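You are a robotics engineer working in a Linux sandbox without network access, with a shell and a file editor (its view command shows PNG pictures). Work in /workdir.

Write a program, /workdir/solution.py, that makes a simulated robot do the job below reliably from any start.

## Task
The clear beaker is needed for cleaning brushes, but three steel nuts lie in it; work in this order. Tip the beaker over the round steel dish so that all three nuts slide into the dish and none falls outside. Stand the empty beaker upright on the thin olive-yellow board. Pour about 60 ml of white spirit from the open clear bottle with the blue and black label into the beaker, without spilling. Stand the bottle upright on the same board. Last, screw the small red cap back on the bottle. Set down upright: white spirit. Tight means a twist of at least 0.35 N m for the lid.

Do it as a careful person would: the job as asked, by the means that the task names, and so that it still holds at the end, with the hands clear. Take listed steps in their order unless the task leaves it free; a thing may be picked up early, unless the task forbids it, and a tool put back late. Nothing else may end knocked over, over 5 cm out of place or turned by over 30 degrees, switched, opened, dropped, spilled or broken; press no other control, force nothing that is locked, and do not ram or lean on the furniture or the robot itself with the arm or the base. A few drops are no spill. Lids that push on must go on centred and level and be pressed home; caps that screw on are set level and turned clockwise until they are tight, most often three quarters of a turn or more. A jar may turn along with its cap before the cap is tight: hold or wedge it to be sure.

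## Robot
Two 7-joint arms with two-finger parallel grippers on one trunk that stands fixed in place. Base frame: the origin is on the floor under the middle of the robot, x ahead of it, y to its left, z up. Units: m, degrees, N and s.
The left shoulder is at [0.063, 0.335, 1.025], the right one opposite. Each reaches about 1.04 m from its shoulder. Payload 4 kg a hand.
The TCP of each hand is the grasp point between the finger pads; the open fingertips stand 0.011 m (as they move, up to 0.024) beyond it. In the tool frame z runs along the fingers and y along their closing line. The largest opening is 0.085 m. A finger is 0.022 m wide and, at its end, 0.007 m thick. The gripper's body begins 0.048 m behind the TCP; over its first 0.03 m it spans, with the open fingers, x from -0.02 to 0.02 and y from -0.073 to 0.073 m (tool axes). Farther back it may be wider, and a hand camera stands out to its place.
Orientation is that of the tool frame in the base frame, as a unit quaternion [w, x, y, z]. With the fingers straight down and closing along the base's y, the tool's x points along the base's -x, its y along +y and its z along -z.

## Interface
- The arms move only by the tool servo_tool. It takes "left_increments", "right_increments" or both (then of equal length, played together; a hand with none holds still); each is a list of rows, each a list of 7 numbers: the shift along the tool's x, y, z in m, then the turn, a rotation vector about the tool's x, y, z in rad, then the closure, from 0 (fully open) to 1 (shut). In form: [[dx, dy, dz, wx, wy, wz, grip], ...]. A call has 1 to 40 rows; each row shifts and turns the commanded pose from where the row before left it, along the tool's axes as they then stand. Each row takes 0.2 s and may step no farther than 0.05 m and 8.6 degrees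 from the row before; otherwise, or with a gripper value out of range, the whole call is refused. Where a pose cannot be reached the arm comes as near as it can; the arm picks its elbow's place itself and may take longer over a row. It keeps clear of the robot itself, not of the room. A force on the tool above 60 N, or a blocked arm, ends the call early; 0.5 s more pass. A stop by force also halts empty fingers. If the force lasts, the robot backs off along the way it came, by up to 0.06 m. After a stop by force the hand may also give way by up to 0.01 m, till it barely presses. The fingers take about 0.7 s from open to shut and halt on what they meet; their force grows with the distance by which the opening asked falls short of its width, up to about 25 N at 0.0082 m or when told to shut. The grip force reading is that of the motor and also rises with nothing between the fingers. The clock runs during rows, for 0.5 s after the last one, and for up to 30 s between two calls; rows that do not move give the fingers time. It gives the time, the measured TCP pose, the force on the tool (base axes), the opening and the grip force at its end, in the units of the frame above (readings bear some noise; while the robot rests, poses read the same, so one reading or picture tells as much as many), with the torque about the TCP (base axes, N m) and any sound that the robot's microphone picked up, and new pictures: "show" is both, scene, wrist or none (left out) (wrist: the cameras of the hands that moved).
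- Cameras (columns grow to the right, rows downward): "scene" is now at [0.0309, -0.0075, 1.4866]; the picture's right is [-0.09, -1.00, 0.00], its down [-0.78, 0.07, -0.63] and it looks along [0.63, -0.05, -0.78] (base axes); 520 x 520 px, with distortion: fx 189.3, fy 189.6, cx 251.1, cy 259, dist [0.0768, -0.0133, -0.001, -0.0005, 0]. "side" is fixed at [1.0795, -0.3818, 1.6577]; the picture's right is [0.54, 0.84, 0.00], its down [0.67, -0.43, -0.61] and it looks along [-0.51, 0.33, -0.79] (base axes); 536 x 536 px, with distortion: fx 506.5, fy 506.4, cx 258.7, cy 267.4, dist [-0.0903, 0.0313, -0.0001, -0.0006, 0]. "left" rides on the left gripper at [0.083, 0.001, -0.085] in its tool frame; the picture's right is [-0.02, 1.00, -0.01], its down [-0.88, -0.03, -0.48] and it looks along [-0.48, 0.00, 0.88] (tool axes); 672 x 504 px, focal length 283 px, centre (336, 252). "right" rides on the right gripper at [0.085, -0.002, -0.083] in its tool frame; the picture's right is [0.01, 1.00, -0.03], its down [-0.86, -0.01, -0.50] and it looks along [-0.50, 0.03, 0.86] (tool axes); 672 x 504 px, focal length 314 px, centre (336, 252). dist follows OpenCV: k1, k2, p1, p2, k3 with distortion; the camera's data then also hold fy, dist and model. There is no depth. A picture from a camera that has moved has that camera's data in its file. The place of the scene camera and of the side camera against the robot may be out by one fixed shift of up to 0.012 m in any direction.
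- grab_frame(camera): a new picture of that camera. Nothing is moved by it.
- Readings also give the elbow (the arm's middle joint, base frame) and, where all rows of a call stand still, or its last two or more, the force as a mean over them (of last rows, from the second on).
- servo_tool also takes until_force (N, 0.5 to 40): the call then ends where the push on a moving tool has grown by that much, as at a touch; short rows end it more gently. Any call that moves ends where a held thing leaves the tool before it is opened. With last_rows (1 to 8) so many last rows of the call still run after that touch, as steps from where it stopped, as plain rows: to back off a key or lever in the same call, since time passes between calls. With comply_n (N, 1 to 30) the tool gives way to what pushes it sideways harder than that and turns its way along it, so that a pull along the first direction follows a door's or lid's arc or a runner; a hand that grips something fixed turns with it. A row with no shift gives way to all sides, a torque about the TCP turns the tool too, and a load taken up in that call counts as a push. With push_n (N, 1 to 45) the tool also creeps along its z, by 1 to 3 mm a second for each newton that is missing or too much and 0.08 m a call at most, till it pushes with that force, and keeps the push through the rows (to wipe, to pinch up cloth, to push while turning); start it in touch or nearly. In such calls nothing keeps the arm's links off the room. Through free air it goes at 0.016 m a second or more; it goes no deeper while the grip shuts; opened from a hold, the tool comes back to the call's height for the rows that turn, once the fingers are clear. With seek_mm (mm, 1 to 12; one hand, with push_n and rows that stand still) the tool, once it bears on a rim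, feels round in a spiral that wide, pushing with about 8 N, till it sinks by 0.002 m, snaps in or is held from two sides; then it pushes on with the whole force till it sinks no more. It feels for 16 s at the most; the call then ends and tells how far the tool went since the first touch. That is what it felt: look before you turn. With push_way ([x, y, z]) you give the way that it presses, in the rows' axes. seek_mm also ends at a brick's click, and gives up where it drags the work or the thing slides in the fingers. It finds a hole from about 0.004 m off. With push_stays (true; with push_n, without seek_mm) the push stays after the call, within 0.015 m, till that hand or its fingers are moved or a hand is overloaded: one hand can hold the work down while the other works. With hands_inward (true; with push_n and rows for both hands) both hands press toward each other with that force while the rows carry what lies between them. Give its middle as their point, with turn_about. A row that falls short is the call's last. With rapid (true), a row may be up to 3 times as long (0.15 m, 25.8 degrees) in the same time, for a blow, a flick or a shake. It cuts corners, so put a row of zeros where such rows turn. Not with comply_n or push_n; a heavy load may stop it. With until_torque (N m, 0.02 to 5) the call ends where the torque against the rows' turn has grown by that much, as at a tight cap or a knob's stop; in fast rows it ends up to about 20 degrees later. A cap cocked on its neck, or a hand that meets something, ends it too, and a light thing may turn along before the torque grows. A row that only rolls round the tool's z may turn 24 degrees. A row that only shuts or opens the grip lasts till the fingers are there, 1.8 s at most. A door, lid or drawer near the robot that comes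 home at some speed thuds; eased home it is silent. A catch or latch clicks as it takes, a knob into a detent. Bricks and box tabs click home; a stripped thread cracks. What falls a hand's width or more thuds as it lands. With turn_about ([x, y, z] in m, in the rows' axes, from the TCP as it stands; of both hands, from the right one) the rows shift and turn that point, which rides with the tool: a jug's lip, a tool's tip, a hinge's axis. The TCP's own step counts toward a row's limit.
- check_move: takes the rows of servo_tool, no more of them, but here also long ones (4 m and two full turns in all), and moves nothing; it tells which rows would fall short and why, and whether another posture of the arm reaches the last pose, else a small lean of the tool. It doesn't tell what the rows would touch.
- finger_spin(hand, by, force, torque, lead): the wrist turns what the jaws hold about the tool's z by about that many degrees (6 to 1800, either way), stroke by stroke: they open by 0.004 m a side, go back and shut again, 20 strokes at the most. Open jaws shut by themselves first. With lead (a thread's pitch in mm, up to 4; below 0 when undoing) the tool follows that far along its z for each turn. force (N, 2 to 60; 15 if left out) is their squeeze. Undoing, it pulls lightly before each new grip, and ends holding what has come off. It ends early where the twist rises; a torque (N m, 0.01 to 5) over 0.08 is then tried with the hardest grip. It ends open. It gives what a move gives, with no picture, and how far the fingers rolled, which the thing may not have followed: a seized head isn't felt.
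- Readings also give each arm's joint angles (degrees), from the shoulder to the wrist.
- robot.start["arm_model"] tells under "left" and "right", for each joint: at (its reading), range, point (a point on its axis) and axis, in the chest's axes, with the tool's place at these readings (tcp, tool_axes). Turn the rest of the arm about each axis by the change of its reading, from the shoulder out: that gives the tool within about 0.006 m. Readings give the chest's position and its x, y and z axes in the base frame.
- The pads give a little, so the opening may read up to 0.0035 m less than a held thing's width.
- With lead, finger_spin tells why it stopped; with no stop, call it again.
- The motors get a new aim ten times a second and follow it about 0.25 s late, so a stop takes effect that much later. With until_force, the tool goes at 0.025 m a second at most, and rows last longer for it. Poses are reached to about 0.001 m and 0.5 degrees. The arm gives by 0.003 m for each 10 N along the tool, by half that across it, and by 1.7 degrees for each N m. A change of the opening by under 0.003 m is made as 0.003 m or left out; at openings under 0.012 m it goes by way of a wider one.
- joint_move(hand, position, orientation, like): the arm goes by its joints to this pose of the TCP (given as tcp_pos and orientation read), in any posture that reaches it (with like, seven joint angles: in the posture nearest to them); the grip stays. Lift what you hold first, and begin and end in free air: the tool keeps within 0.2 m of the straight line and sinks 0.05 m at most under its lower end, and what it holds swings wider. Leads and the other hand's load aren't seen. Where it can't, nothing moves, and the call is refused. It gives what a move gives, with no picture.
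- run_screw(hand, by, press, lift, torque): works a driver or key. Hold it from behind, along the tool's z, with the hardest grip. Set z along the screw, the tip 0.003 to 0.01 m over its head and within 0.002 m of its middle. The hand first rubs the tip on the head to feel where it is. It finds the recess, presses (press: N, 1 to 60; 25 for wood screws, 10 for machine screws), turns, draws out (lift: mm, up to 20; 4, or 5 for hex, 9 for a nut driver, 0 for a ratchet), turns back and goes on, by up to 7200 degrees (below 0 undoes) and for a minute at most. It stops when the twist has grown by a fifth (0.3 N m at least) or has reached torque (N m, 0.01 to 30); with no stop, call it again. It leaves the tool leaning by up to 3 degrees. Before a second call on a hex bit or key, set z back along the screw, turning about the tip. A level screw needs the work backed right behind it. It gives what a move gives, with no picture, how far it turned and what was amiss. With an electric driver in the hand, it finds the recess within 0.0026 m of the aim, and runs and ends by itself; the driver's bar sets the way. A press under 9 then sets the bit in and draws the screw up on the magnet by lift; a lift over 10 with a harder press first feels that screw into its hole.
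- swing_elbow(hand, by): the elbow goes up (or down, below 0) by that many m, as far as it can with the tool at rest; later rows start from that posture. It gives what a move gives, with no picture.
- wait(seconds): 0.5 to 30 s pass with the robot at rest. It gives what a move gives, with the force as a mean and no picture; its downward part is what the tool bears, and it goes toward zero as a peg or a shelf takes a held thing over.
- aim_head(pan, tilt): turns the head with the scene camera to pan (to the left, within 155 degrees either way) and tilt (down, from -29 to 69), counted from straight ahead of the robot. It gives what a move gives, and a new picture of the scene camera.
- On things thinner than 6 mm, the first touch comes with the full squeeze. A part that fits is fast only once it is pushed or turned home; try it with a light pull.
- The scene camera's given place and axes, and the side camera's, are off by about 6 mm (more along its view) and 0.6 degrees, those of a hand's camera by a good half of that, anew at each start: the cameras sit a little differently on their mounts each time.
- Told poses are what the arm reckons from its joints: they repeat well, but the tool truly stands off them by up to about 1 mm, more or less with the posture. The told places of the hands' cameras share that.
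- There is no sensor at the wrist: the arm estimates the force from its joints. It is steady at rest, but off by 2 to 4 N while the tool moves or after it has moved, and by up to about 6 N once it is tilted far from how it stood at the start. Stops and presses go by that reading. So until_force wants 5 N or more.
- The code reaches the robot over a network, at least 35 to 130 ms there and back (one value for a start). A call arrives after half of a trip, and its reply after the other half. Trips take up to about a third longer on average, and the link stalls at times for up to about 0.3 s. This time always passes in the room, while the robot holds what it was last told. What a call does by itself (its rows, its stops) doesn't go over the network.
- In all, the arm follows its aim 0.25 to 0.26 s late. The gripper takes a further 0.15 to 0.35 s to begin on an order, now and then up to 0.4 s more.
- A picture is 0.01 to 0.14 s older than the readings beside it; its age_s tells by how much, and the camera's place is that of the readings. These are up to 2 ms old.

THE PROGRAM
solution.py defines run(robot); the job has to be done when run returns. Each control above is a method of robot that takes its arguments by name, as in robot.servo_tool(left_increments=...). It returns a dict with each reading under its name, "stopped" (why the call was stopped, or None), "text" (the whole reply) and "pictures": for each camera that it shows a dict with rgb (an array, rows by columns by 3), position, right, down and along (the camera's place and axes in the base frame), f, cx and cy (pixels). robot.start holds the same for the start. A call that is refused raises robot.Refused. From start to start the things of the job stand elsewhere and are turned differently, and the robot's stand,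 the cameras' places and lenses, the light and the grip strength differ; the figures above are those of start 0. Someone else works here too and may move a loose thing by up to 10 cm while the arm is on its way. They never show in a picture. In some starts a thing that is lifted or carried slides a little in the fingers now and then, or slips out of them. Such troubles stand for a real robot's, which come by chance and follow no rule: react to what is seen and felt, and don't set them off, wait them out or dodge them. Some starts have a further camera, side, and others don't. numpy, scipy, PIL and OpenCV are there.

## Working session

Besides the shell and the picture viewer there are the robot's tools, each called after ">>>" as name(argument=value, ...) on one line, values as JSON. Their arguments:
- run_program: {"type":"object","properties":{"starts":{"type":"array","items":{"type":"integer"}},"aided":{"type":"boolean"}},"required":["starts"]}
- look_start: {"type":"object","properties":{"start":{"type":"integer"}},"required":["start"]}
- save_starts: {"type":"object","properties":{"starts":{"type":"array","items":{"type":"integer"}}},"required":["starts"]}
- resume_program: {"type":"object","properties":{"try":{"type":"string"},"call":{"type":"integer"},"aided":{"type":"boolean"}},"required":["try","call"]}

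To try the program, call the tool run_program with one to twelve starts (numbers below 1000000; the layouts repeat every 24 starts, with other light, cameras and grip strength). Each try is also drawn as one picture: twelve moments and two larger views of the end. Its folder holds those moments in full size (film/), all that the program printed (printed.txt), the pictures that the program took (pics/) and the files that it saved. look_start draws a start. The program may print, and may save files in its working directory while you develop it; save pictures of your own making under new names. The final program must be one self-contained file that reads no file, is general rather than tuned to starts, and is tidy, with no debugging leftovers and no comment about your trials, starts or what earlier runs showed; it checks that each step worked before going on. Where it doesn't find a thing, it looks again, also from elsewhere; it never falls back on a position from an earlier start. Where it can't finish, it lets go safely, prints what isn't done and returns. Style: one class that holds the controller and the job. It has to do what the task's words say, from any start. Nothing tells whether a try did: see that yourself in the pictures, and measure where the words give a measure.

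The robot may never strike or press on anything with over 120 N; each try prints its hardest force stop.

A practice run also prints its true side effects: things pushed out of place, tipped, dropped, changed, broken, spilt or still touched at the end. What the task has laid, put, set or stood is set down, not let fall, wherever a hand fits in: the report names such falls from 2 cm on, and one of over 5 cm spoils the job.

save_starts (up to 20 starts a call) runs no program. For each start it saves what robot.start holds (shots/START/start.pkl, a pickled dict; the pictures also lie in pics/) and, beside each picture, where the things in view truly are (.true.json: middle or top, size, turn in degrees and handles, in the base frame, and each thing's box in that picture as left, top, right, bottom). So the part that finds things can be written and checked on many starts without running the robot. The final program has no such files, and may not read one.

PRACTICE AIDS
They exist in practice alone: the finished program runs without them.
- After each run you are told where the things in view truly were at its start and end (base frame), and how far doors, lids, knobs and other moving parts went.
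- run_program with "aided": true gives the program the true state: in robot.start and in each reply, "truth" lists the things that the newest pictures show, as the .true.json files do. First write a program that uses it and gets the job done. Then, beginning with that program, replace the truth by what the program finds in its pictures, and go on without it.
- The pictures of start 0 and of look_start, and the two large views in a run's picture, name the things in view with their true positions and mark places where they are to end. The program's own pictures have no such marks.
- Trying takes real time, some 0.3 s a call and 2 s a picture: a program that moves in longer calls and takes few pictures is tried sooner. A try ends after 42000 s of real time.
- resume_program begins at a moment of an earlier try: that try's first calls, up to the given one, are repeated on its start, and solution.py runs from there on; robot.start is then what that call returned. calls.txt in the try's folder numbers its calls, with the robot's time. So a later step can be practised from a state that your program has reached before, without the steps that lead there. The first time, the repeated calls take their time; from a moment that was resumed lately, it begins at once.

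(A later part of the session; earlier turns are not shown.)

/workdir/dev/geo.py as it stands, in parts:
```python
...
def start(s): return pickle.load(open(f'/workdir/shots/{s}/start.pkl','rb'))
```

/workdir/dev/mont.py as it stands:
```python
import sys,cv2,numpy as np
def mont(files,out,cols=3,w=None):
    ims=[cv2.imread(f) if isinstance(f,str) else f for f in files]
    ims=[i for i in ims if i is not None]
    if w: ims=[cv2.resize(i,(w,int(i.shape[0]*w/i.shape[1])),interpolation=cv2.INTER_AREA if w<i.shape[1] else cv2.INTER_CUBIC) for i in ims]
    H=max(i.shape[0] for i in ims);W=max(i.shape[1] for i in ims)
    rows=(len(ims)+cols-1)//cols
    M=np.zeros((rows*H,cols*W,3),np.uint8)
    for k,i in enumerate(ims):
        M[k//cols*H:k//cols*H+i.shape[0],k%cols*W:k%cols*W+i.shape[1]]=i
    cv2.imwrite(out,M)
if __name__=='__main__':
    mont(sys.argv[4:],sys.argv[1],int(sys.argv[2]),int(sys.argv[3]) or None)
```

View /tmp/a.png

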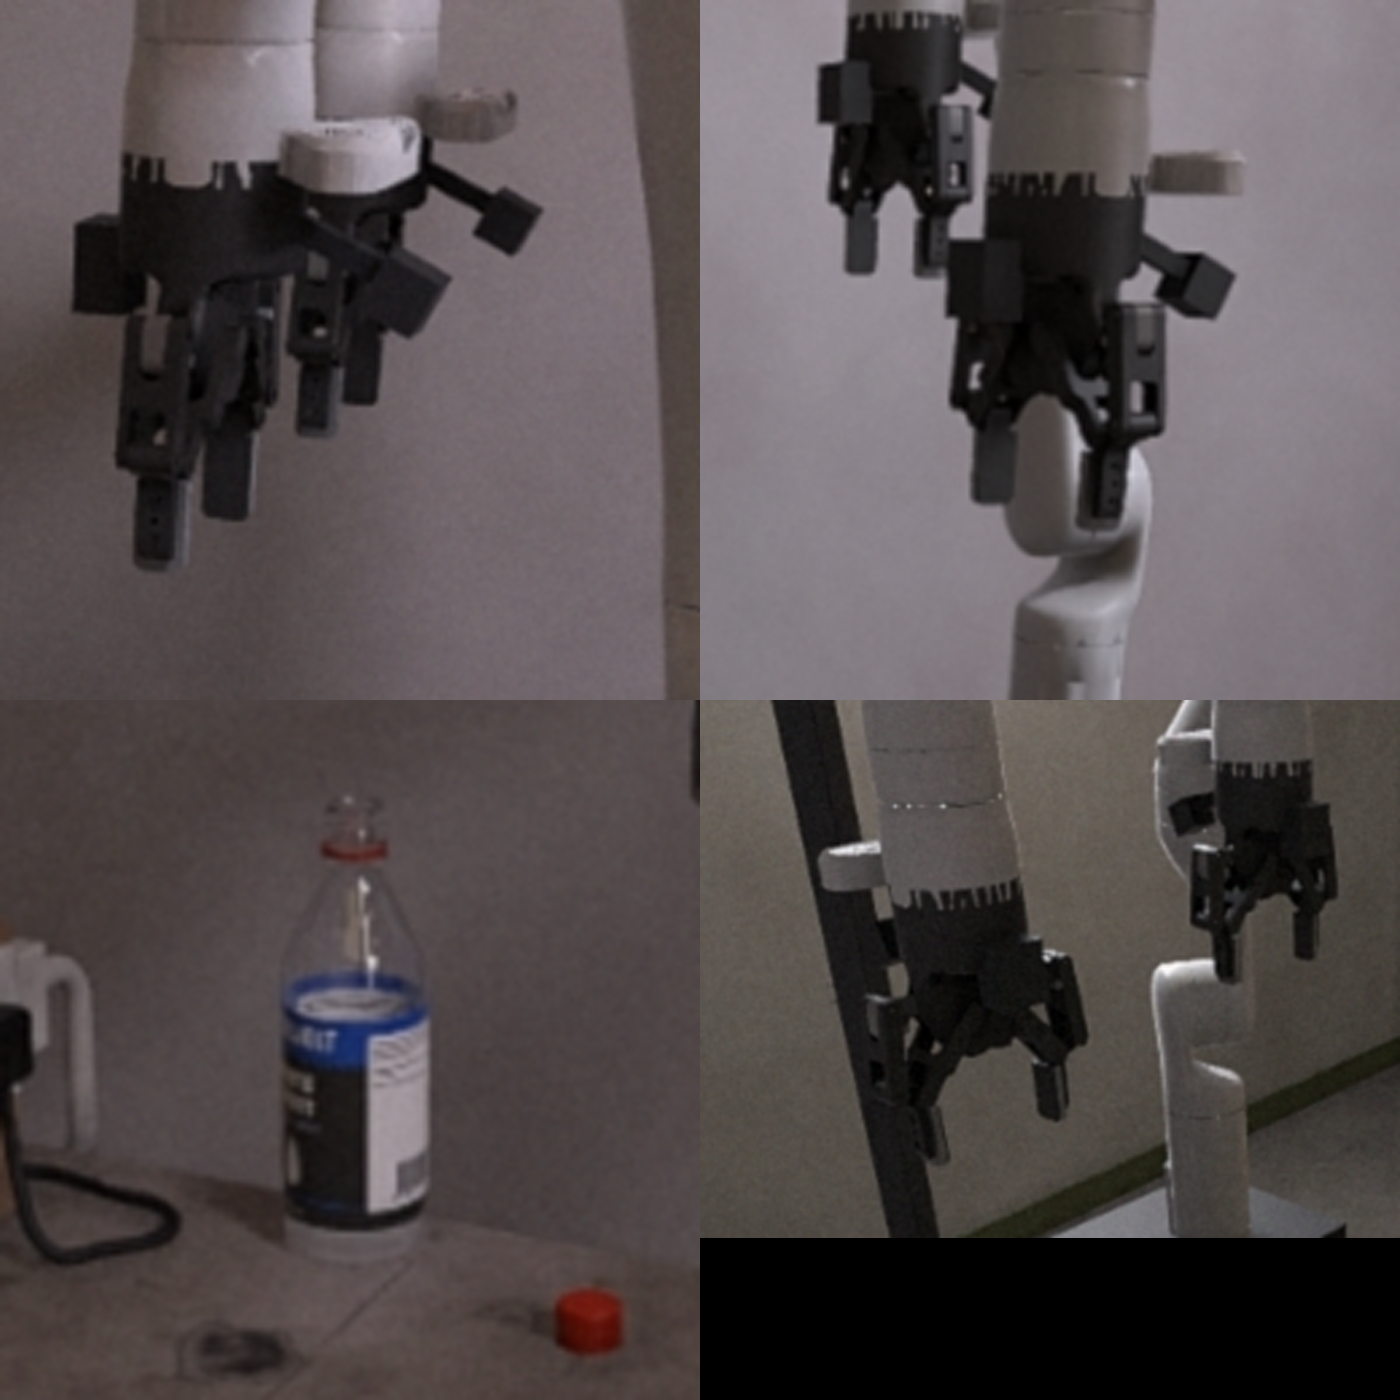

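```bash
cd /workdir; cat > dev/lib.py <<'E'
import pickle, os, time
import numpy as np, cv2
from scipy.spatial.transform import Rotation as Rot
np.set_printoptions(precision=4,suppress=True,linewidth=160)
UP=np.array([0,0,1.])
def rv(v): return Rot.from_rotvec(v).as_matrix()
def lg(R): return Rot.from_matrix(R).as_rotvec()
def unit(v): v=np.asarray(v,float);return v/np.linalg.norm(v)
def aim(yaw,pitch,roll=0):
    y,p=np.radians([yaw,pitch])
    z=np.array([np.cos(y)*np.cos(p),np.sin(y)*np.cos(p),-np.sin(p)])
    x=np.array([np.cos(y)*np.sin(p),np.sin(y)*np.sin(p),np.cos(p)])
    return np.c_[x,np.cross(z,x),z]@rv([0,0,np.radians(roll)])
class Arm:
    def __init__(s,m,chest):
        s.q0=np.radians(m['at']);s.lim=np.radians(m['range']);s.pt=np.array(m['point'])+chest
        s.ax=np.array([unit(a) for a in m['axis']]);s.tcp=np.array(m['tcp'])+chest
        s.R=Rot.from_matrix(np.array(m['tool_axes']).T).as_matrix()
    def fk(s,q):
        R=np.eye(3);t=np.zeros(3);P=[];A=[]
        for i in range(7):
            P.append(R@s.pt[i]+t);A.append(R@s.ax[i])
            Q=cv2.Rodrigues(s.ax[i]*(q[i]-s.q0[i]))[0]
            t=t+R@(s.pt[i]-Q@s.pt[i]);R=R@Q
        return R@s.tcp+t,R@s.R,np.array(P),np.array(A)
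    def ik(s,p,R,q,n=60,rest=True):
        q=np.array(q,float)
        for it in range(n):
            p1,R1,P,A=s.fk(q)
            e=np.r_[p-p1,0.3*cv2.Rodrigues(R@R1.T)[0].ravel()]
            J=np.r_[np.cross(A,p1-P).T,0.3*A.T]
            Ji=J.T@np.linalg.inv(J@J.T+1e-4*np.eye(6))
            g=np.zeros(7)
            if rest and it<n-10: g[2]=-0.2*q[2]
            dq=Ji@e+g-Ji@(J@g)
            dq*=min(1,0.3/np.abs(dq).max())
            q=np.clip(q+dq,s.lim[:,0]+.03,s.lim[:,1]-.03)
            if np.abs(dq).max()<1e-3: break
        return q,np.linalg.norm(e)
class Bot:
    def __init__(s,robot):
        s.r=robot;s.now=robot.start;s.log=[];s.n=0
        s.grip={h:(0. if s.now[h+'_grip_width']>0.083 else 1.) for h in('left','right')}
        if 'arm_model' in s.now:
            s.arm={h:Arm(s.now['arm_model'][h],np.array(s.now['chest position'])) for h in('left','right')}
        s.T={}
        s.take(robot.start,'start')
    def take(s,r,tag=''):
        if 'left_tcp_pos' in r: s.now=r
        for t in (r.get('truth') or []):
            s.T[t['name']]=t
        if r.get('pictures'):
            pickle.dump(dict(r),open('p%03d_%s.pkl'%(s.n,tag),'wb'));s.n+=1
        if r.get('stopped'): print('STOPPED',tag,r['stopped'])
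        return r
    def pose(s,h):
        w,x,y,z=s.now[h+'_orientation']
        return np.array(s.now[h+'_tcp_pos']),Rot.from_quat([x,y,z,w]).as_matrix()
    def q(s,h): return np.radians(s.now[h+'_joint angles'])
    def say(s,h,tag=''):
        n=s.now
        print(tag,'t=%.1f'%n['clock'],h,n[h+'_tcp_pos'],'F',n[h+'_ft_force'],'T',n[h+'_wrist_torque'],'w',n[h+'_grip_width'],n[h+'_grip_force'],'q',n[h+'_joint angles'],{k:v for k,v in n.items() if not k.startswith(('left_','right_','chest','head','text','pict','truth','clock','arm_')) and v is not None})
    def jm(s,h,p,R,seed=None):
        p=np.array(p,float)
        if seed is None:
            d=p-R[:,2]*.31-s.arm[h].pt[1]
            az=np.arctan2(d[1],d[0])*s.arm[h].ax[0][2]
            seed=np.r_[az,.3,0,1.7,0,.1,0]
        q,e=s.arm[h].ik(p,R,seed)
        x,y,z,w=Rot.from_matrix(R).as_quat()
        print('jm',h,np.degrees(q).round(),e)
        return s.take(s.r.joint_move(hand=h,position=p.tolist(),orientation=[w,x,y,z],like=np.degrees(q).tolist()))
    def rows(s,h,way,step=.03,turn=7,grip=None):
        if grip is not None: s.grip[h]=grip
        p,R=s.pose(h);out=[]
        for p1,R1 in way:
            p1=np.array(p1,float);w=lg(R.T@R1)
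            n=max(1,int(np.ceil(max(np.linalg.norm(p1-p)/step,np.degrees(np.linalg.norm(w))/turn))))
            for k in range(n):
                out.append([*((R@rv(w*k/n)).T@(p1-p)/n),*(w/n),s.grip[h]])
            p,R=p1,R1
        return [[float(x) for x in r] for r in out]
    def go(s,h,way,step=.03,turn=7,grip=None,tag='',show=None,**kw):
        rows=s.rows(h,way,step,turn,grip)
        while rows:
            a,rows=rows[:40],rows[40:]
            k=dict(kw)
            if show and not rows: k['show']=show
            r=s.take(s.r.servo_tool(**{h+'_increments':a},**k),tag)
            if r['stopped']: break
        p,R=s.pose(h)
        s.say(h,tag+' err %s %.2f'%((p-way[-1][0]).round(4),np.degrees(np.linalg.norm(lg(R.T@way[-1][1])))))
        return r
    def jaw(s,h,g,n=1,tag='jaw',**kw):
        s.grip[h]=g
        r=s.take(s.r.servo_tool(**{h+'_increments':[[0,0,0,0,0,0,g]]*n},**kw),tag);s.say(h,tag);return r
    def snap(s,c,tag=''):
        return s.take(s.r.grab_frame(camera=c),tag+'_'+c)
E
cat > dev/e1.py <<'E'
def run(robot):
    b=Bot(robot)
    print(os.getcwd(),[x for x in dir(robot) if not x.startswith('_')])
    print(robot.start['truth'])
    T=b.T
    r=b.jm('left',[.48,.25,1.10],aim(-10,50));print(r['text'])
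    r=b.jm('right',[.48,-.25,1.10],aim(10,50));print(r['text'])
    r=b.snap('left');print(r['text'],list(r));b.snap('right');b.snap('scene')
    bk=np.array(T['lab beaker']['centre']);z0=T['lab beaker']['foot_top_z'][0]
    yaw=np.degrees(np.arctan2(bk[1]-.335,bk[0]-.06))
    R=aim(yaw,15);g=np.r_[bk[:2],z0+.05];f=unit(R[:,2]*[1,1,0])
    r=b.go('left',[(g-.10*f+[0,0,.12],aim(yaw,40))],tag='look',show='wrist');print(r['text'])
    b.go('left',[(g-.09*f+[0,0,.01],R)],tag='pre',show='wrist')
    b.go('left',[(g,R)],step=.015,tag='at',show='wrist')
    b.jaw('left',1,show='wrist')
    b.go('left',[(g+[0,0,.1],R)],step=.015,tag='lift',show='wrist')
    d=np.array(T['steel parts dish']['centre'])
    p,R=b.pose('left')
    r=robot.check_move(left_increments=b.rows('left',[(p+[.6,0,0],R)],step=.1));print(r)
E
cat dev/lib.py dev/e1.py > solution.py
```

```text
(no output)
```

>>> run_program(starts=[2], aided=true)

```text
start 2: the program ran to its end; ended at 26 s after 11 calls; force stops 0; side effects: beaker is still touched; picture: runs/003_start2/film.png
truly, at the start (base frame, m): lab beaker middle [0.665, 0.081, 0.8], turned 76.0 degrees; steel parts dish middle [0.633, 0.302, 0.774], turned 74.0 degrees; painted hardboard offcut middle [0.611, -0.109, 0.755], turned -67.0 degrees; white spirit bottle middle [0.731, -0.397, 0.874], turned 146.0 degrees
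truly, at the end (base frame, m): lab beaker middle [0.666, 0.08, 0.901], turned 76.0 degrees; steel parts dish middle [0.633, 0.302, 0.774], turned 74.0 degrees; steel nut middle [0.671, 0.068, 0.861], turned 76.0 degrees; steel nut middle [0.677, 0.093, 0.862], turned 76.0 degrees; painted hardboard offcut middle [0.611, -0.109, 0.755], turned -67.0 degrees; white spirit bottle middle [0.731, -0.397, 0.874], turned 146.0 degrees; extractor switch middle [0.84, 0.1, 1.042], turned to -0.0 degrees (shut 0.0, open 50.0); filter door middle [0.858, 0.218, 0.954], turned to 0.0 degrees (shut 0.0, open 110.0); dust drawer middle [0.897, 0.21, 0.825], slid to 0.0 (shut 0.0, open 0.09); filter cartridge middle [0.917, 0.209, 0.935], turned -91.0 degrees; drill plug middle [0.91, -0.092, 0.868], turned -91.0 degrees; lid middle [0.573, -0.333, 0.764], turned -144.0 degrees; drill cord middle [1.064, 0.026, 0.985]
truly, parts that move: extractor switch turns from 0 (shut) to 50 (open) degrees: -0 at the start, -0 to -0 on the way, -0 at the end; filter door turns from 0 (shut) to 110 (open) degrees: 0 at the start, 0 to 0 on the way, 0 at the end; dust drawer slides from 0 (shut) to 90 (open) mm: 0 at the start, 0 to 0 on the way, 0 at the end
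0, -310.0]}
{'stopped': None, 'text': 'left hand would fall short: row 5, 6, 7 (row 5: joint 4 at its end (1 is at the shoulder); short by 0.037 m and 0.0 degrees; no clear posture reaches the last pose from here)', 'left hand would fall short': 'row 5, 6, 7 (row 5: joint 4 at its end (1 is at the shoulder); short by 0.037 m and 0.0 degrees; no clear posture reaches the last pose from here)', 'truth': [{'name': 'lab beaker', 'centre': [0.666, 0.08, 0.901], 'size': [0.075, 0.071, 0.095], 'yaw': 76.0, 'tilt': 1, 'foot_top_z': [0.853, 0.949]}, {'name': 'steel parts dish', 'centre': [0.633, 0.302, 0.774], 'size': [0.15, 0.146, 0.042], 'yaw': 74.0, 'tilt': 0, 'foot_top_z': [0.753, 0.795]}, {'name': 'steel nut', 'centre': [0.671, 0.068, 0.861], 'size': [0.019, 0.017, 0.008], 'yaw': 76.0, 'tilt': 1, 'foot_top_z': [0.857, 0.866]}, {'name': 'steel nut', 'centre': [0.677, 0.093, 0.862], 'size': [0.019, 0.017, 0.008], 'yaw': 76.0, 'tilt': 1, 'foot_top_z': [0.857, 0.866]}, {'name': 'painted hardboard offcut', 'centre': [0.611, -0.109, 0.755], 'size': [0.112, 0.237, 0.004], 'yaw': -67.0, 'tilt': 0, 'foot_top_z': [0.753, 0.757]}, {'name': 'white spirit bottle', 'centre': [0.731, -0.397, 0.874], 'size': [0.076, 0.076, 0.243], 'yaw': 146.0, 'tilt': 0, 'foot_top_z': [0.753, 0.996]}, {'name': 'extractor switch', 'centre': [0.84, 0.1, 1.042], 'handles': [[0.837, 0.1, 1.041]], 'moves': 'turns', 'axis': [0.02, 1.0, 0.0], 'pivot': [0.86, 0.1, 1.052], 'now': -0.0, 'shut_open': [0.0, 50.0]}, {'name': 'filter door', 'centre': [0.858, 0.218, 0.954], 'handles': [[0.829, 0.337, 0.955]], 'moves': 'turns', 'axis': [0.0, 0.0, 1.0], 'pivot': [0.855, 0.054, 0.953], 'now': 0.0, 'shut_open': [0.0, 110.0]}, {'name': 'dust drawer', 'centre': [0.897, 0.21, 0.825], 'handles': [[0.827, 0.211, 0.838]], 'moves':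 'slides', 'axis': [-1.0, 0.02, 0.0], 'now': 0.0, 'shut_open': [0.0, 0.09]}, {'name': 'filter cartridge', 'centre': [0.917, 0.209, 0.935], 'size': [0.076, 0.076, 0.09], 'yaw': -91.0, 'tilt': 0, 'foot_top_z': [0.89, 0.98]}, {'name': 'drill plug', 'centre': [0.91, -0.092, 0.868], 'size': [0.036, 0.04, 0.045], 'yaw': -91.0, 'tilt': 90, 'foot_top_z': [0.848, 0.888]}, {'name': 'lid', 'centre': [0.573, -0.333, 0.764], 'size': [0.035, 0.035, 0.022], 'yaw': -144.0, 'tilt': 0, 'foot_top_z': [0.753, 0.775]}, {'name': 'drill cord', 'centre': [1.064, 0.026, 0.985], 'corners': [[1.147, 0.052, 1.378], [1.147, 0.086, 1.443], [0.86, -0.038, 0.757], [0.872, -0.09, 0.773]], 'top_z': 1.443}], 'pictures': {}}
```

```bash
cd /workdir; ls -R runs/003_start2; cut -c1-420 runs/003_start2/printed.txt; cat runs/003_start2/calls.txt | cut -c1-200
```

```text
runs/003_start2:
calls.txt
film
film.png
p000_start.pkl
p001__left.pkl
p002__right.pkl
p003__scene.pkl
p004_look.pkl
p005_pre.pkl
p006_at.pkl
p007_jaw.pkl
p008_lift.pkl
pics
printed.txt
solution.py

runs/003_start2/film:
00_0s.png
01_0s.png
02_8s.png
03_8s.png
04_16s.png
05_16s.png
06_16s.png
07_16s.png
08_22s.png
09_22s.png
10_26s.png
11_26s.png

runs/003_start2/pics:
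000_left.json
000_left.png
000_right.json
000_right.png
000_scene.json
000_scene.png
000_side.json
000_side.png
005_left.json
005_left.png
006_right.json
006_right.png
007_scene.json
007_scene.png
008_left.json
008_left.png
009_left.json
009_left.png
010_left.json
010_left.png
012_left.json
012_left.png
013_left.json
013_left.png
/workdir/runs/003_start2 ['Refused', 'start']
[{'name': 'lab beaker', 'centre': [0.665, 0.081, 0.8], 'size': [0.075, 0.071, 0.095], 'yaw': 76.0, 'tilt': 0, 'foot_top_z': [0.753, 0.848]}, {'name': 'steel parts dish', 'centre': [0.633, 0.302, 0.774], 'size': [0.15, 0.146, 0.042], 'yaw': 74.0, 'tilt': 0, 'foot_top_z': [0.753, 0.795]}, {'name': 'painted hardboard offcut', 'centre': [0.611, -0.109, 0.755], 'size': [0.112, 0.237, 0.004], 'yaw': -67.0, 'tilt': 0, 'foot
jm left [ 12.  -9.   1. 118.   2.  31.  -2.] 1.0732000230003802e-06
clock: 7.9
left_tcp_pos: [0.4795, 0.2503, 1.1006]
left_orientation: [0.029, 0.937, -0.082, 0.339]
left_ft_force: [2.9, -1.2, -1.4]
left_wrist_torque: [0.07, 0.24, -0.04]
left_grip_width: 0.0851
left_grip_force: 0.1
left_joint angles: [8.3, -9.3, -2.4, 118.2, 0.4, 31.3, -1.1]
left_elbow: [-0.007, 0.3452, 1.44]
right_tcp_pos: [0.3891, -0.2451, 1.1694]
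right_orientation: [0.0, 0.0, 1.0, 0.0]
right_ft_force: [-0.8, -0.7, 1.5]
right_wrist_torque: [0.11, -0.1, -0.02]
right_grip_width: 0.0851
right_grip_force: 0.1
right_joint angles: [-44.8, 14.5, -77.3, 78.6, 14.3, 97.9, 149.9]
right_elbow: [0.1231, -0.407, 1.4338]
chest position: [0.0, 0.0001, 1.0248]
chest axes: [[1.0, 0.0, 0.0], [0.0, 1.0, 0.0], [0.0, 0.0, 1.0]]
head pan, tilt: [-1.4, 50.0]
jm right [ 12.  -9.   1. 118.   2.  31.  -2.] 1.081890435379209e-06
clock: 16.3
left_tcp_pos: [0.4798, 0.2502, 1.1004]
left_orientation: [0.029, 0.937, -0.082, 0.339]
left_ft_force: [3.5, -2.3, -0.2]
left_wrist_torque: [0.18, 0.43, 0.14]
left_grip_width: 0.0851
left_grip_force: 0.1
left_joint angles: [8.3, -9.3, -2.4, 118.2, 0.5, 31.3, -1.1]
left_elbow: [-0.007, 0.3452, 1.44]
right_tcp_pos: [0.4795, -0.2499, 1.0997]
right_orientation: [-0.03, 0.937, 0.084, 0.339]
right_ft_force: [1.1, -1.2, 1.2]
right_wrist_torque: [0.1, 0.12, 0.16]
right_grip_width: 0.0851
right_grip_force: 0.0
right_joint angles: [10.6, -9.3, -0.2, 118.4, 0.7, 31.1, -1.1]
right_elbow: [-0.0061, -0.348, 1.4401]
chest position: [0.0, 0.0001, 1.0248]
chest axes: [[1.0, 0.0, 0.0], [0.0, 1.0, 0.0], [0.0, 0.0, 1.0]]
head pan, tilt: [-1.4, 50.0]
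taken ['stopped', 'text', 'taken', 'truth', 'pictures']
look err [ 0.0003 -0.0009 -0.0001] 0.11 t=18.6 left [0.5731, 0.1188, 0.9229] F [3.8, -0.8, -0.6] T [0.0, 0.43, -0.06] w 0.0851 0.1 q [28.4, 25.4, 8.7, 129.0, 9.9, -24.7, -10.3] {"left joints allow a turn about the tool's z of": [290.0, -300.0]}
clock: 18.6
left_tcp_pos: [0.5731, 0.1188, 0.9229]
left_orientation: [0.083, 0.888, -0.179, 0.415]
left_ft_force: [3.8, -0.8, -0.6]
left_wrist_torque: [0.0, 0.43, -0.06]
left_grip_width: 0.0851
left_grip_force: 0.1
left_joint angles: [28.4, 25.4, 8.7, 129.0, 9.9, -24.7, -10.3]
left_elbow: [0.222, 0.2479, 1.404]
right_tcp_pos: [0.4803, -0.25, 1.0999]
right_orientation: [-0.03, 0.937, 0.084, 0.339]
right_ft_force: [1.0, 0.5, 1.7]
right_wrist_torque: [-0.1, 0.12, 0.03]
right_grip_width: 0.0851
right_grip_force: 0.1
right_joint angles: [10.6, -9.2, -0.2, 118.3, 0.7, 31.1, -1.1]
right_elbow: [-0.0051, -0.3478, 1.44]
left joints allow a turn about the tool's z of: [290.0, -300.0]
chest position: [-0.0001, 0.0001, 1.0248]
chest axes: [[1.0, 0.0, 0.0001], [0.0, 1.0, 0.0], [-0.0001, 0.0, 1.0]]
head pan, tilt: [-1.4, 50.0]
pre err [0.0012 0.0002 0.0008] 0.27 t=20.5 left [0.5832, 0.116, 0.8138] F [3.9, -0.3, -1.6] T [-0.15, -0.09, -0.15] w 0.0851 0.1 q [25.9, 68.1, 5.7, 135.4, 0.6, -98.4, -5.3] {"left joints allow a turn about the tool's z of": [220.0, -280.0]}
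at err [-0.0003  0.0002 -0.0005] 0.40 t=22.3 left [0.6647, 0.0812, 0.8025] F [5.0, 0.2, -1.5] T [-0.12, 0.06, -0.26] w 0.0851 0.1 q [26.1, 66.3, 5.3, 119.5, -0.2, -80.9, -5.1] {"left joints allow a turn about the tool's z of": [230.0, -290.0]}
jaw t=24.1 left [0.6642, 0.0812, 0.8025] F [5.0, -0.1, -0.6] T [-0.08, 0.19, -0.25] w 0.0711 40.4 q [26.1, 66.3, 5.3, 119.5, -0.2, -80.9, -5.1] {"left joints allow a turn about the tool's z of": [230.0, -290.0]}
lift err [0.0002 0.0003 0.0002] 0.44 t=26.1 left [0.6652, 0.0813, 0.9032] F [5.3, -0.3, -3.3] T [0.03, -0.03, -0.31] w 0.0711 40.6 q [26.4, 49.6, 6.4, 124.1, 2.1, -68.3, -5.3] {"left joints allow a turn about the tool's z of": [310.0, -310.0]}
{'stopped': None, 'text': 'left hand would fall short: row 5, 6, 7 (row 5: joint 4 at its end (1 is at the shoulder); short by 0.037 m and 0.0 degrees; no clear posture reaches the last pose from here)', 'left hand would fall short': 'row 5, 6, 7 (row 5: joint 4 at its end (1 is at the shoulder); short by 0.037 m and 0.0 degrees; no clear posture reaches the last pose from here)', 'truth': [{'name': 'lab beaker', 'ce
1 7.9 s joint_move
2 16.3 s joint_move
3 16.3 s grab_frame
4 16.4 s grab_frame
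5 16.4 s grab_frame
6 18.6 s servo_tool
7 20.5 s servo_tool
8 22.3 s servo_tool
9 24.1 s servo_tool
10 26.1 s servo_tool
11 26.1 s check_move
```

View /workdir/runs/003_start2/film.png

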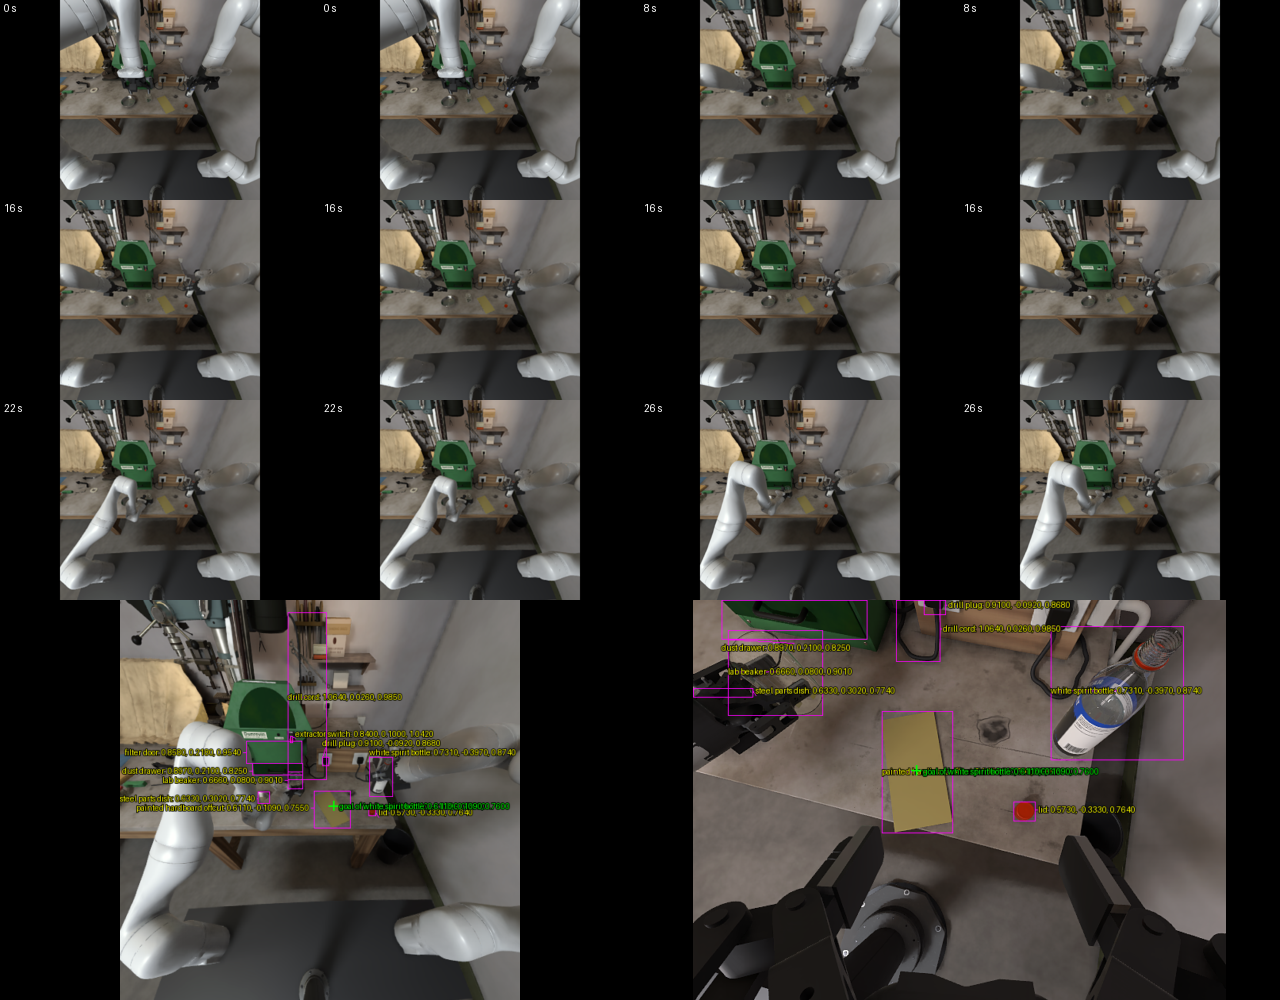

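```bash
cd /workdir; python3 dev/mont.py /tmp/a.png 3 0 runs/003_start2/pics/0{05_left,06_right,08_left,09_left,10_left,13_left}.png
```

```text
(no output)
```

View /tmp/a.png

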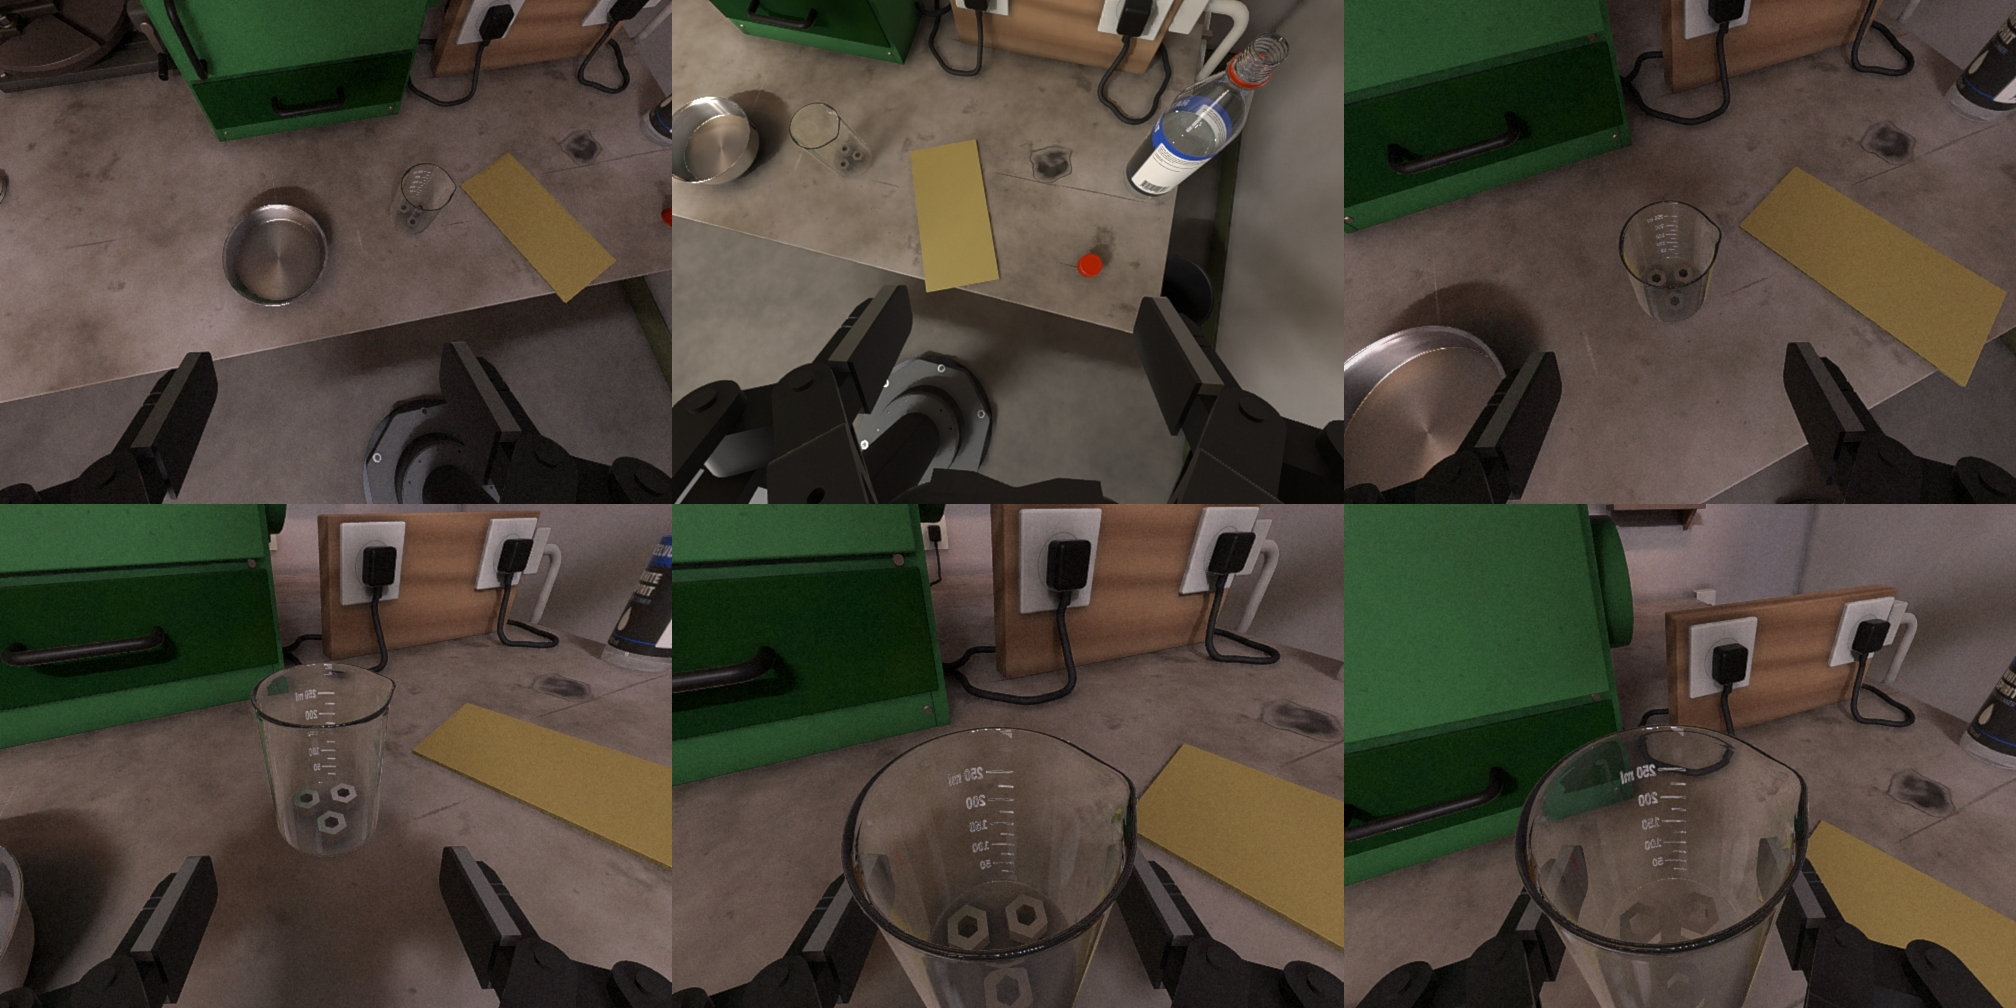

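```bash
cd /workdir; cat > dev/e2.py <<'E'
def hd(a): a=np.radians(a);return np.array([np.cos(a),np.sin(a),0])
def az(v): return np.degrees(np.arctan2(v[1],v[0]))
def tipped(lip,heading,pitch,psi,th,below,r):
    u=hd(psi);Q=rv(np.cross(UP,u)*np.radians(th));R=Q@aim(0,pitch)
    Z=rv(UP*np.radians(heading-az(R[:,2])))
    return np.array(lip)-Z@Q@(UP*below+u*r),Z@R
def run(robot):
    b=Bot(robot);T=b.T
    SL=np.array([.06,.335,0]);SR=np.array([.06,-.335,0])
    b.jm('left',[.48,.25,1.10],aim(-10,50));b.jm('right',[.48,-.25,1.10],aim(10,50))
    b.snap('left');b.snap('right')
    bk=np.array(T['lab beaker']['centre']);z0=T['lab beaker']['foot_top_z'][0]
    yaw=az(bk-SL)
    R=aim(yaw,15);g=np.r_[bk[:2],z0+.05];f=hd(yaw)
    b.go('left',[(g-.10*f+[0,0,.12],aim(yaw,40)),(g-.09*f+[0,0,.01],R)],tag='pre')
    b.go('left',[(g,R)],step=.015,tag='at')
    b.jaw('left',1)
    b.go('left',[(g+[0,0,.07],R)],step=.015,tag='lift')
    d=np.array(T['steel parts dish']['centre']);d[2]=z0
    h=az(d-SL);way=[]
    for th,z in [(0,.16),(30,.14),(60,.10),(75,.08),(90,.065)]:
        way.append(tipped(d+[0,0,z]-.015*hd(h+70),h,15,45,th,.045,.035))
    b.go('left',way,tag='tip90',show='both')
    for th,z in [(100,.05),(110,.04),(120,.036),(130,.033)]:
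        b.go('left',[tipped(d+[0,0,z]-.015*hd(h+70),h,15,45,th,.045,.035)],turn=2,tag='tip%d'%th,show='wrist')
        print([t['centre'] for t in b.now['truth'] if 'nut' in t['name']],T['lab beaker'])
    b.go('left',way[::-1],tag='back',show='both')
    bd=T['painted hardboard offcut'];c=np.array(bd['centre']);c[2]=z0+.004;a=hd(bd['yaw']+90)
    if a@(c-SR)<0:a=-a
    pb=c+.06*a;pt=c-.06*a
    yaw=az(pb-SL);R=aim(yaw,15);f=hd(yaw)
    b.go('left',[(pb+[0,0,.12],R),(pb+[0,0,.058],R)],tag='over')
    b.go('left',[(pb+[0,0,.044],R)],step=.002,tag='down',until_force=6)
    b.jaw('left',0)
    p,_=b.pose('left')
    b.go('left',[(p-.09*f+[0,0,.005],R)],step=.015,tag='away',show='wrist')
    bt=np.array(T['white spirit bottle']['centre']);yaw=az(bt-SR);f=hd(yaw);R=aim(yaw,10);g=np.r_[bt[:2],z0+.10]
    b.go('right',[(g-.16*f+[0,0,.12],aim(yaw,10))],tag='blook',show='wrist')
    b.go('right',[(g-.10*f,R)],tag='bpre',show='wrist')
    b.go('right',[(g,R)],step=.015,tag='bat',show='wrist')
    b.jaw('right',1,show='wrist')
    b.go('right',[(g+[0,0,.03],R)],step=.01,tag='blift',show='wrist')
    b.snap('left','ref')
    h=az(pb-.14*hd(100)-SR)
    way=[tipped(pb+[0,0,z]-s*hd(h+90),h,10,70,th,.143,.012) for th,z,s in [(0,.275,.12),(30,.25,.05),(50,.195,.02),(60,.165,.012)]]
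    b.go('right',way,step=.02,turn=4,tag='p60',show='both');b.snap('left','p60')
    print(T['white spirit bottle'],T['lab beaker'])
E
cat dev/lib.py dev/e2.py > solution.py
```

```text
(no output)
```

>>> run_program(starts=[2], aided=true)

```text
start 2: the program ran to its end; ended at 73 s after 26 calls; force stops 0; side effects: white spirit tipped; white spirit broken; white spirit is still touched; picture: runs/004_start2/film.png
truly, at the start (base frame, m): lab beaker middle [0.665, 0.081, 0.8], turned 76.0 degrees; steel parts dish middle [0.633, 0.302, 0.774], turned 74.0 degrees; painted hardboard offcut middle [0.611, -0.109, 0.755], turned -67.0 degrees; white spirit bottle middle [0.731, -0.397, 0.874], turned 146.0 degrees
truly, at the end (base frame, m): lab beaker middle [0.667, -0.087, 0.804], turned 69.0 degrees; steel parts dish middle [0.633, 0.302, 0.774], turned 74.0 degrees; painted hardboard offcut middle [0.611, -0.109, 0.755], turned -67.0 degrees; white spirit bottle middle [0.688, -0.207, 0.87], turned -175.0 degrees; lid middle [0.573, -0.333, 0.764], turned -144.0 degrees; extractor plug middle [0.905, -0.311, 0.868], turned -91.0 degrees; drill plug middle [0.91, -0.092, 0.868], turned -91.0 degrees; extractor cord middle [0.947, -0.242, 0.765]; extractor switch middle [0.84, 0.1, 1.042], turned to -0.0 degrees (shut 0.0, open 50.0); dust drawer middle [0.897, 0.21, 0.825], slid to 0.0 (shut 0.0, open 0.09); filter door middle [0.858, 0.218, 0.954], turned to 0.0 degrees (shut 0.0, open 110.0); filter cartridge middle [1.078, -0.147, 0.798], turned -132.0 degrees; filter cartridge middle [0.917, 0.209, 0.935], turned -91.0 degrees
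truly, parts that move: extractor switch turns from 0 (shut) to 50 (open) degrees: -0 at the start, -0 to -0 on the way, -0 at the end; filter door turns from 0 (shut) to 110 (open) degrees: 0 at the start, 0 to 0 on the way, 0 at the end; dust drawer slides from 0 (shut) to 90 (open) mm: 0 at the start, 0 to 0 on the way, 0 at the end; table crank turns from 0 (shut) to 8000 (open) degrees: -0 at the start, -0 to -0 on the way, -0 at the end; extractor fan turns from 0 (shut) to 360 (open) degrees: 0 at the start, 0 to 0 on the way, 0 at the end
6, -1.2, -2.3] T [-0.02, -0.01, -0.12] w 0.0848 0.0 q [38.2, 65.8, 5.9, 104.8, 0.5, -65.4, -5.4] {"left joints allow a turn about the tool's z of": [240.0, -290.0]}
away err [-0.0001  0.0005  0.0008] 0.25 t=53.1 left [0.5919, -0.0343, 0.8126] F [5.8, -0.9, -1.9] T [0.06, 0.02, -0.41] w 0.0848 0.0 q [37.8, 64.7, 5.2, 121.8, 0.5, -81.5, -4.9] {"left joints allow a turn about the tool's z of": [230.0, -290.0]}
blook err [-0.0373  0.0534  0.0517] 17.26 t=55.6 right [0.5344, -0.3289, 1.0247] F [0.5, 0.0, 2.1] T [-0.12, 0.06, 0.0] w 0.0851 0.0 q [-27.3, 9.6, -30.1, 144.9, -6.7, -37.4, 10.0] {'right hand out of reach, approached as far as the arm can': 'row 5 (row 5: joint 4 at its end (1 is at the shoulder); short by 0.025 m and 5.0 degrees)', "right joints allow a turn about the tool's z of": [270.0, -170.0]}
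bpre err [-0.0859  0.0534  0.1571] 16.05 t=58.8 right [0.5455, -0.3344, 1.0101] F [2.2, 0.1, 3.2] T [-0.09, 0.18, -0.03] w 0.0851 0.2 q [-56.6, 44.1, -85.1, 145.0, -40.5, -64.8, 58.7] {'right hand out of reach, approached as far as the arm can': 'row 1 (row 1: joint 4 at its end (1 is at the shoulder); short by 0.01 m and 1.0 degrees)', "right joints allow a turn about the tool's z of": [270.0, -150.0]}
bat err [ 0.001  -0.0006  0.0007] 0.43 t=62.9 right [0.732, -0.3976, 0.8537] F [4.1, 1.2, 1.9] T [-0.12, -0.04, -0.29] w 0.0851 0.1 q [-43.5, 83.7, -55.0, 116.8, 8.3, -76.4, 57.5] {"right joints allow a turn about the tool's z of": [290.0, -290.0]}
jaw t=64.8 right [0.7314, -0.398, 0.8534] F [5.5, 2.5, 3.7] T [-0.04, 0.25, -0.44] w 0.0563 30.9 q [-43.5, 83.6, -54.9, 116.9, 8.2, -76.5, 57.4] {"right joints allow a turn about the tool's z of": [290.0, -290.0], 'heard': 'crack'}
blift err [-0.0004 -0.0004 -0.0001] 0.47 t=66.7 right [0.7306, -0.3974, 0.8829] F [2.5, 2.6, 0.4] T [-0.08, 0.31, -0.48] w 0.0504 33.8 q [-43.9, 79.7, -56.9, 118.6, 4.6, -75.5, 57.0] {"right joints allow a turn about the tool's z of": [300.0, -300.0]}
p60 err [-0.0007  0.0005 -0.0001] 0.53 t=72.7 right [0.6877, -0.2251, 0.8608] F [3.8, 0.9, -0.9] T [0.05, 0.26, 0.0] w 0.0504 32.8 q [-18.7, 59.8, -38.9, 123.8, -7.5, -64.5, 97.8] {"right joints allow a turn about the tool's z of": [360.0, -170.0]}
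{'name': 'white spirit bottle', 'centre': [0.688, -0.207, 0.87], 'size': [0.076, 0.076, 0.243], 'yaw': -175.0, 'tilt': 60, 'foot_top_z': [0.773, 0.968]} {'name': 'lab beaker', 'centre': [0.667, -0.087, 0.804], 'size': [0.075, 0.071, 0.095], 'yaw': 69.0, 'tilt': 0, 'foot_top_z': [0.757, 0.852]}
```

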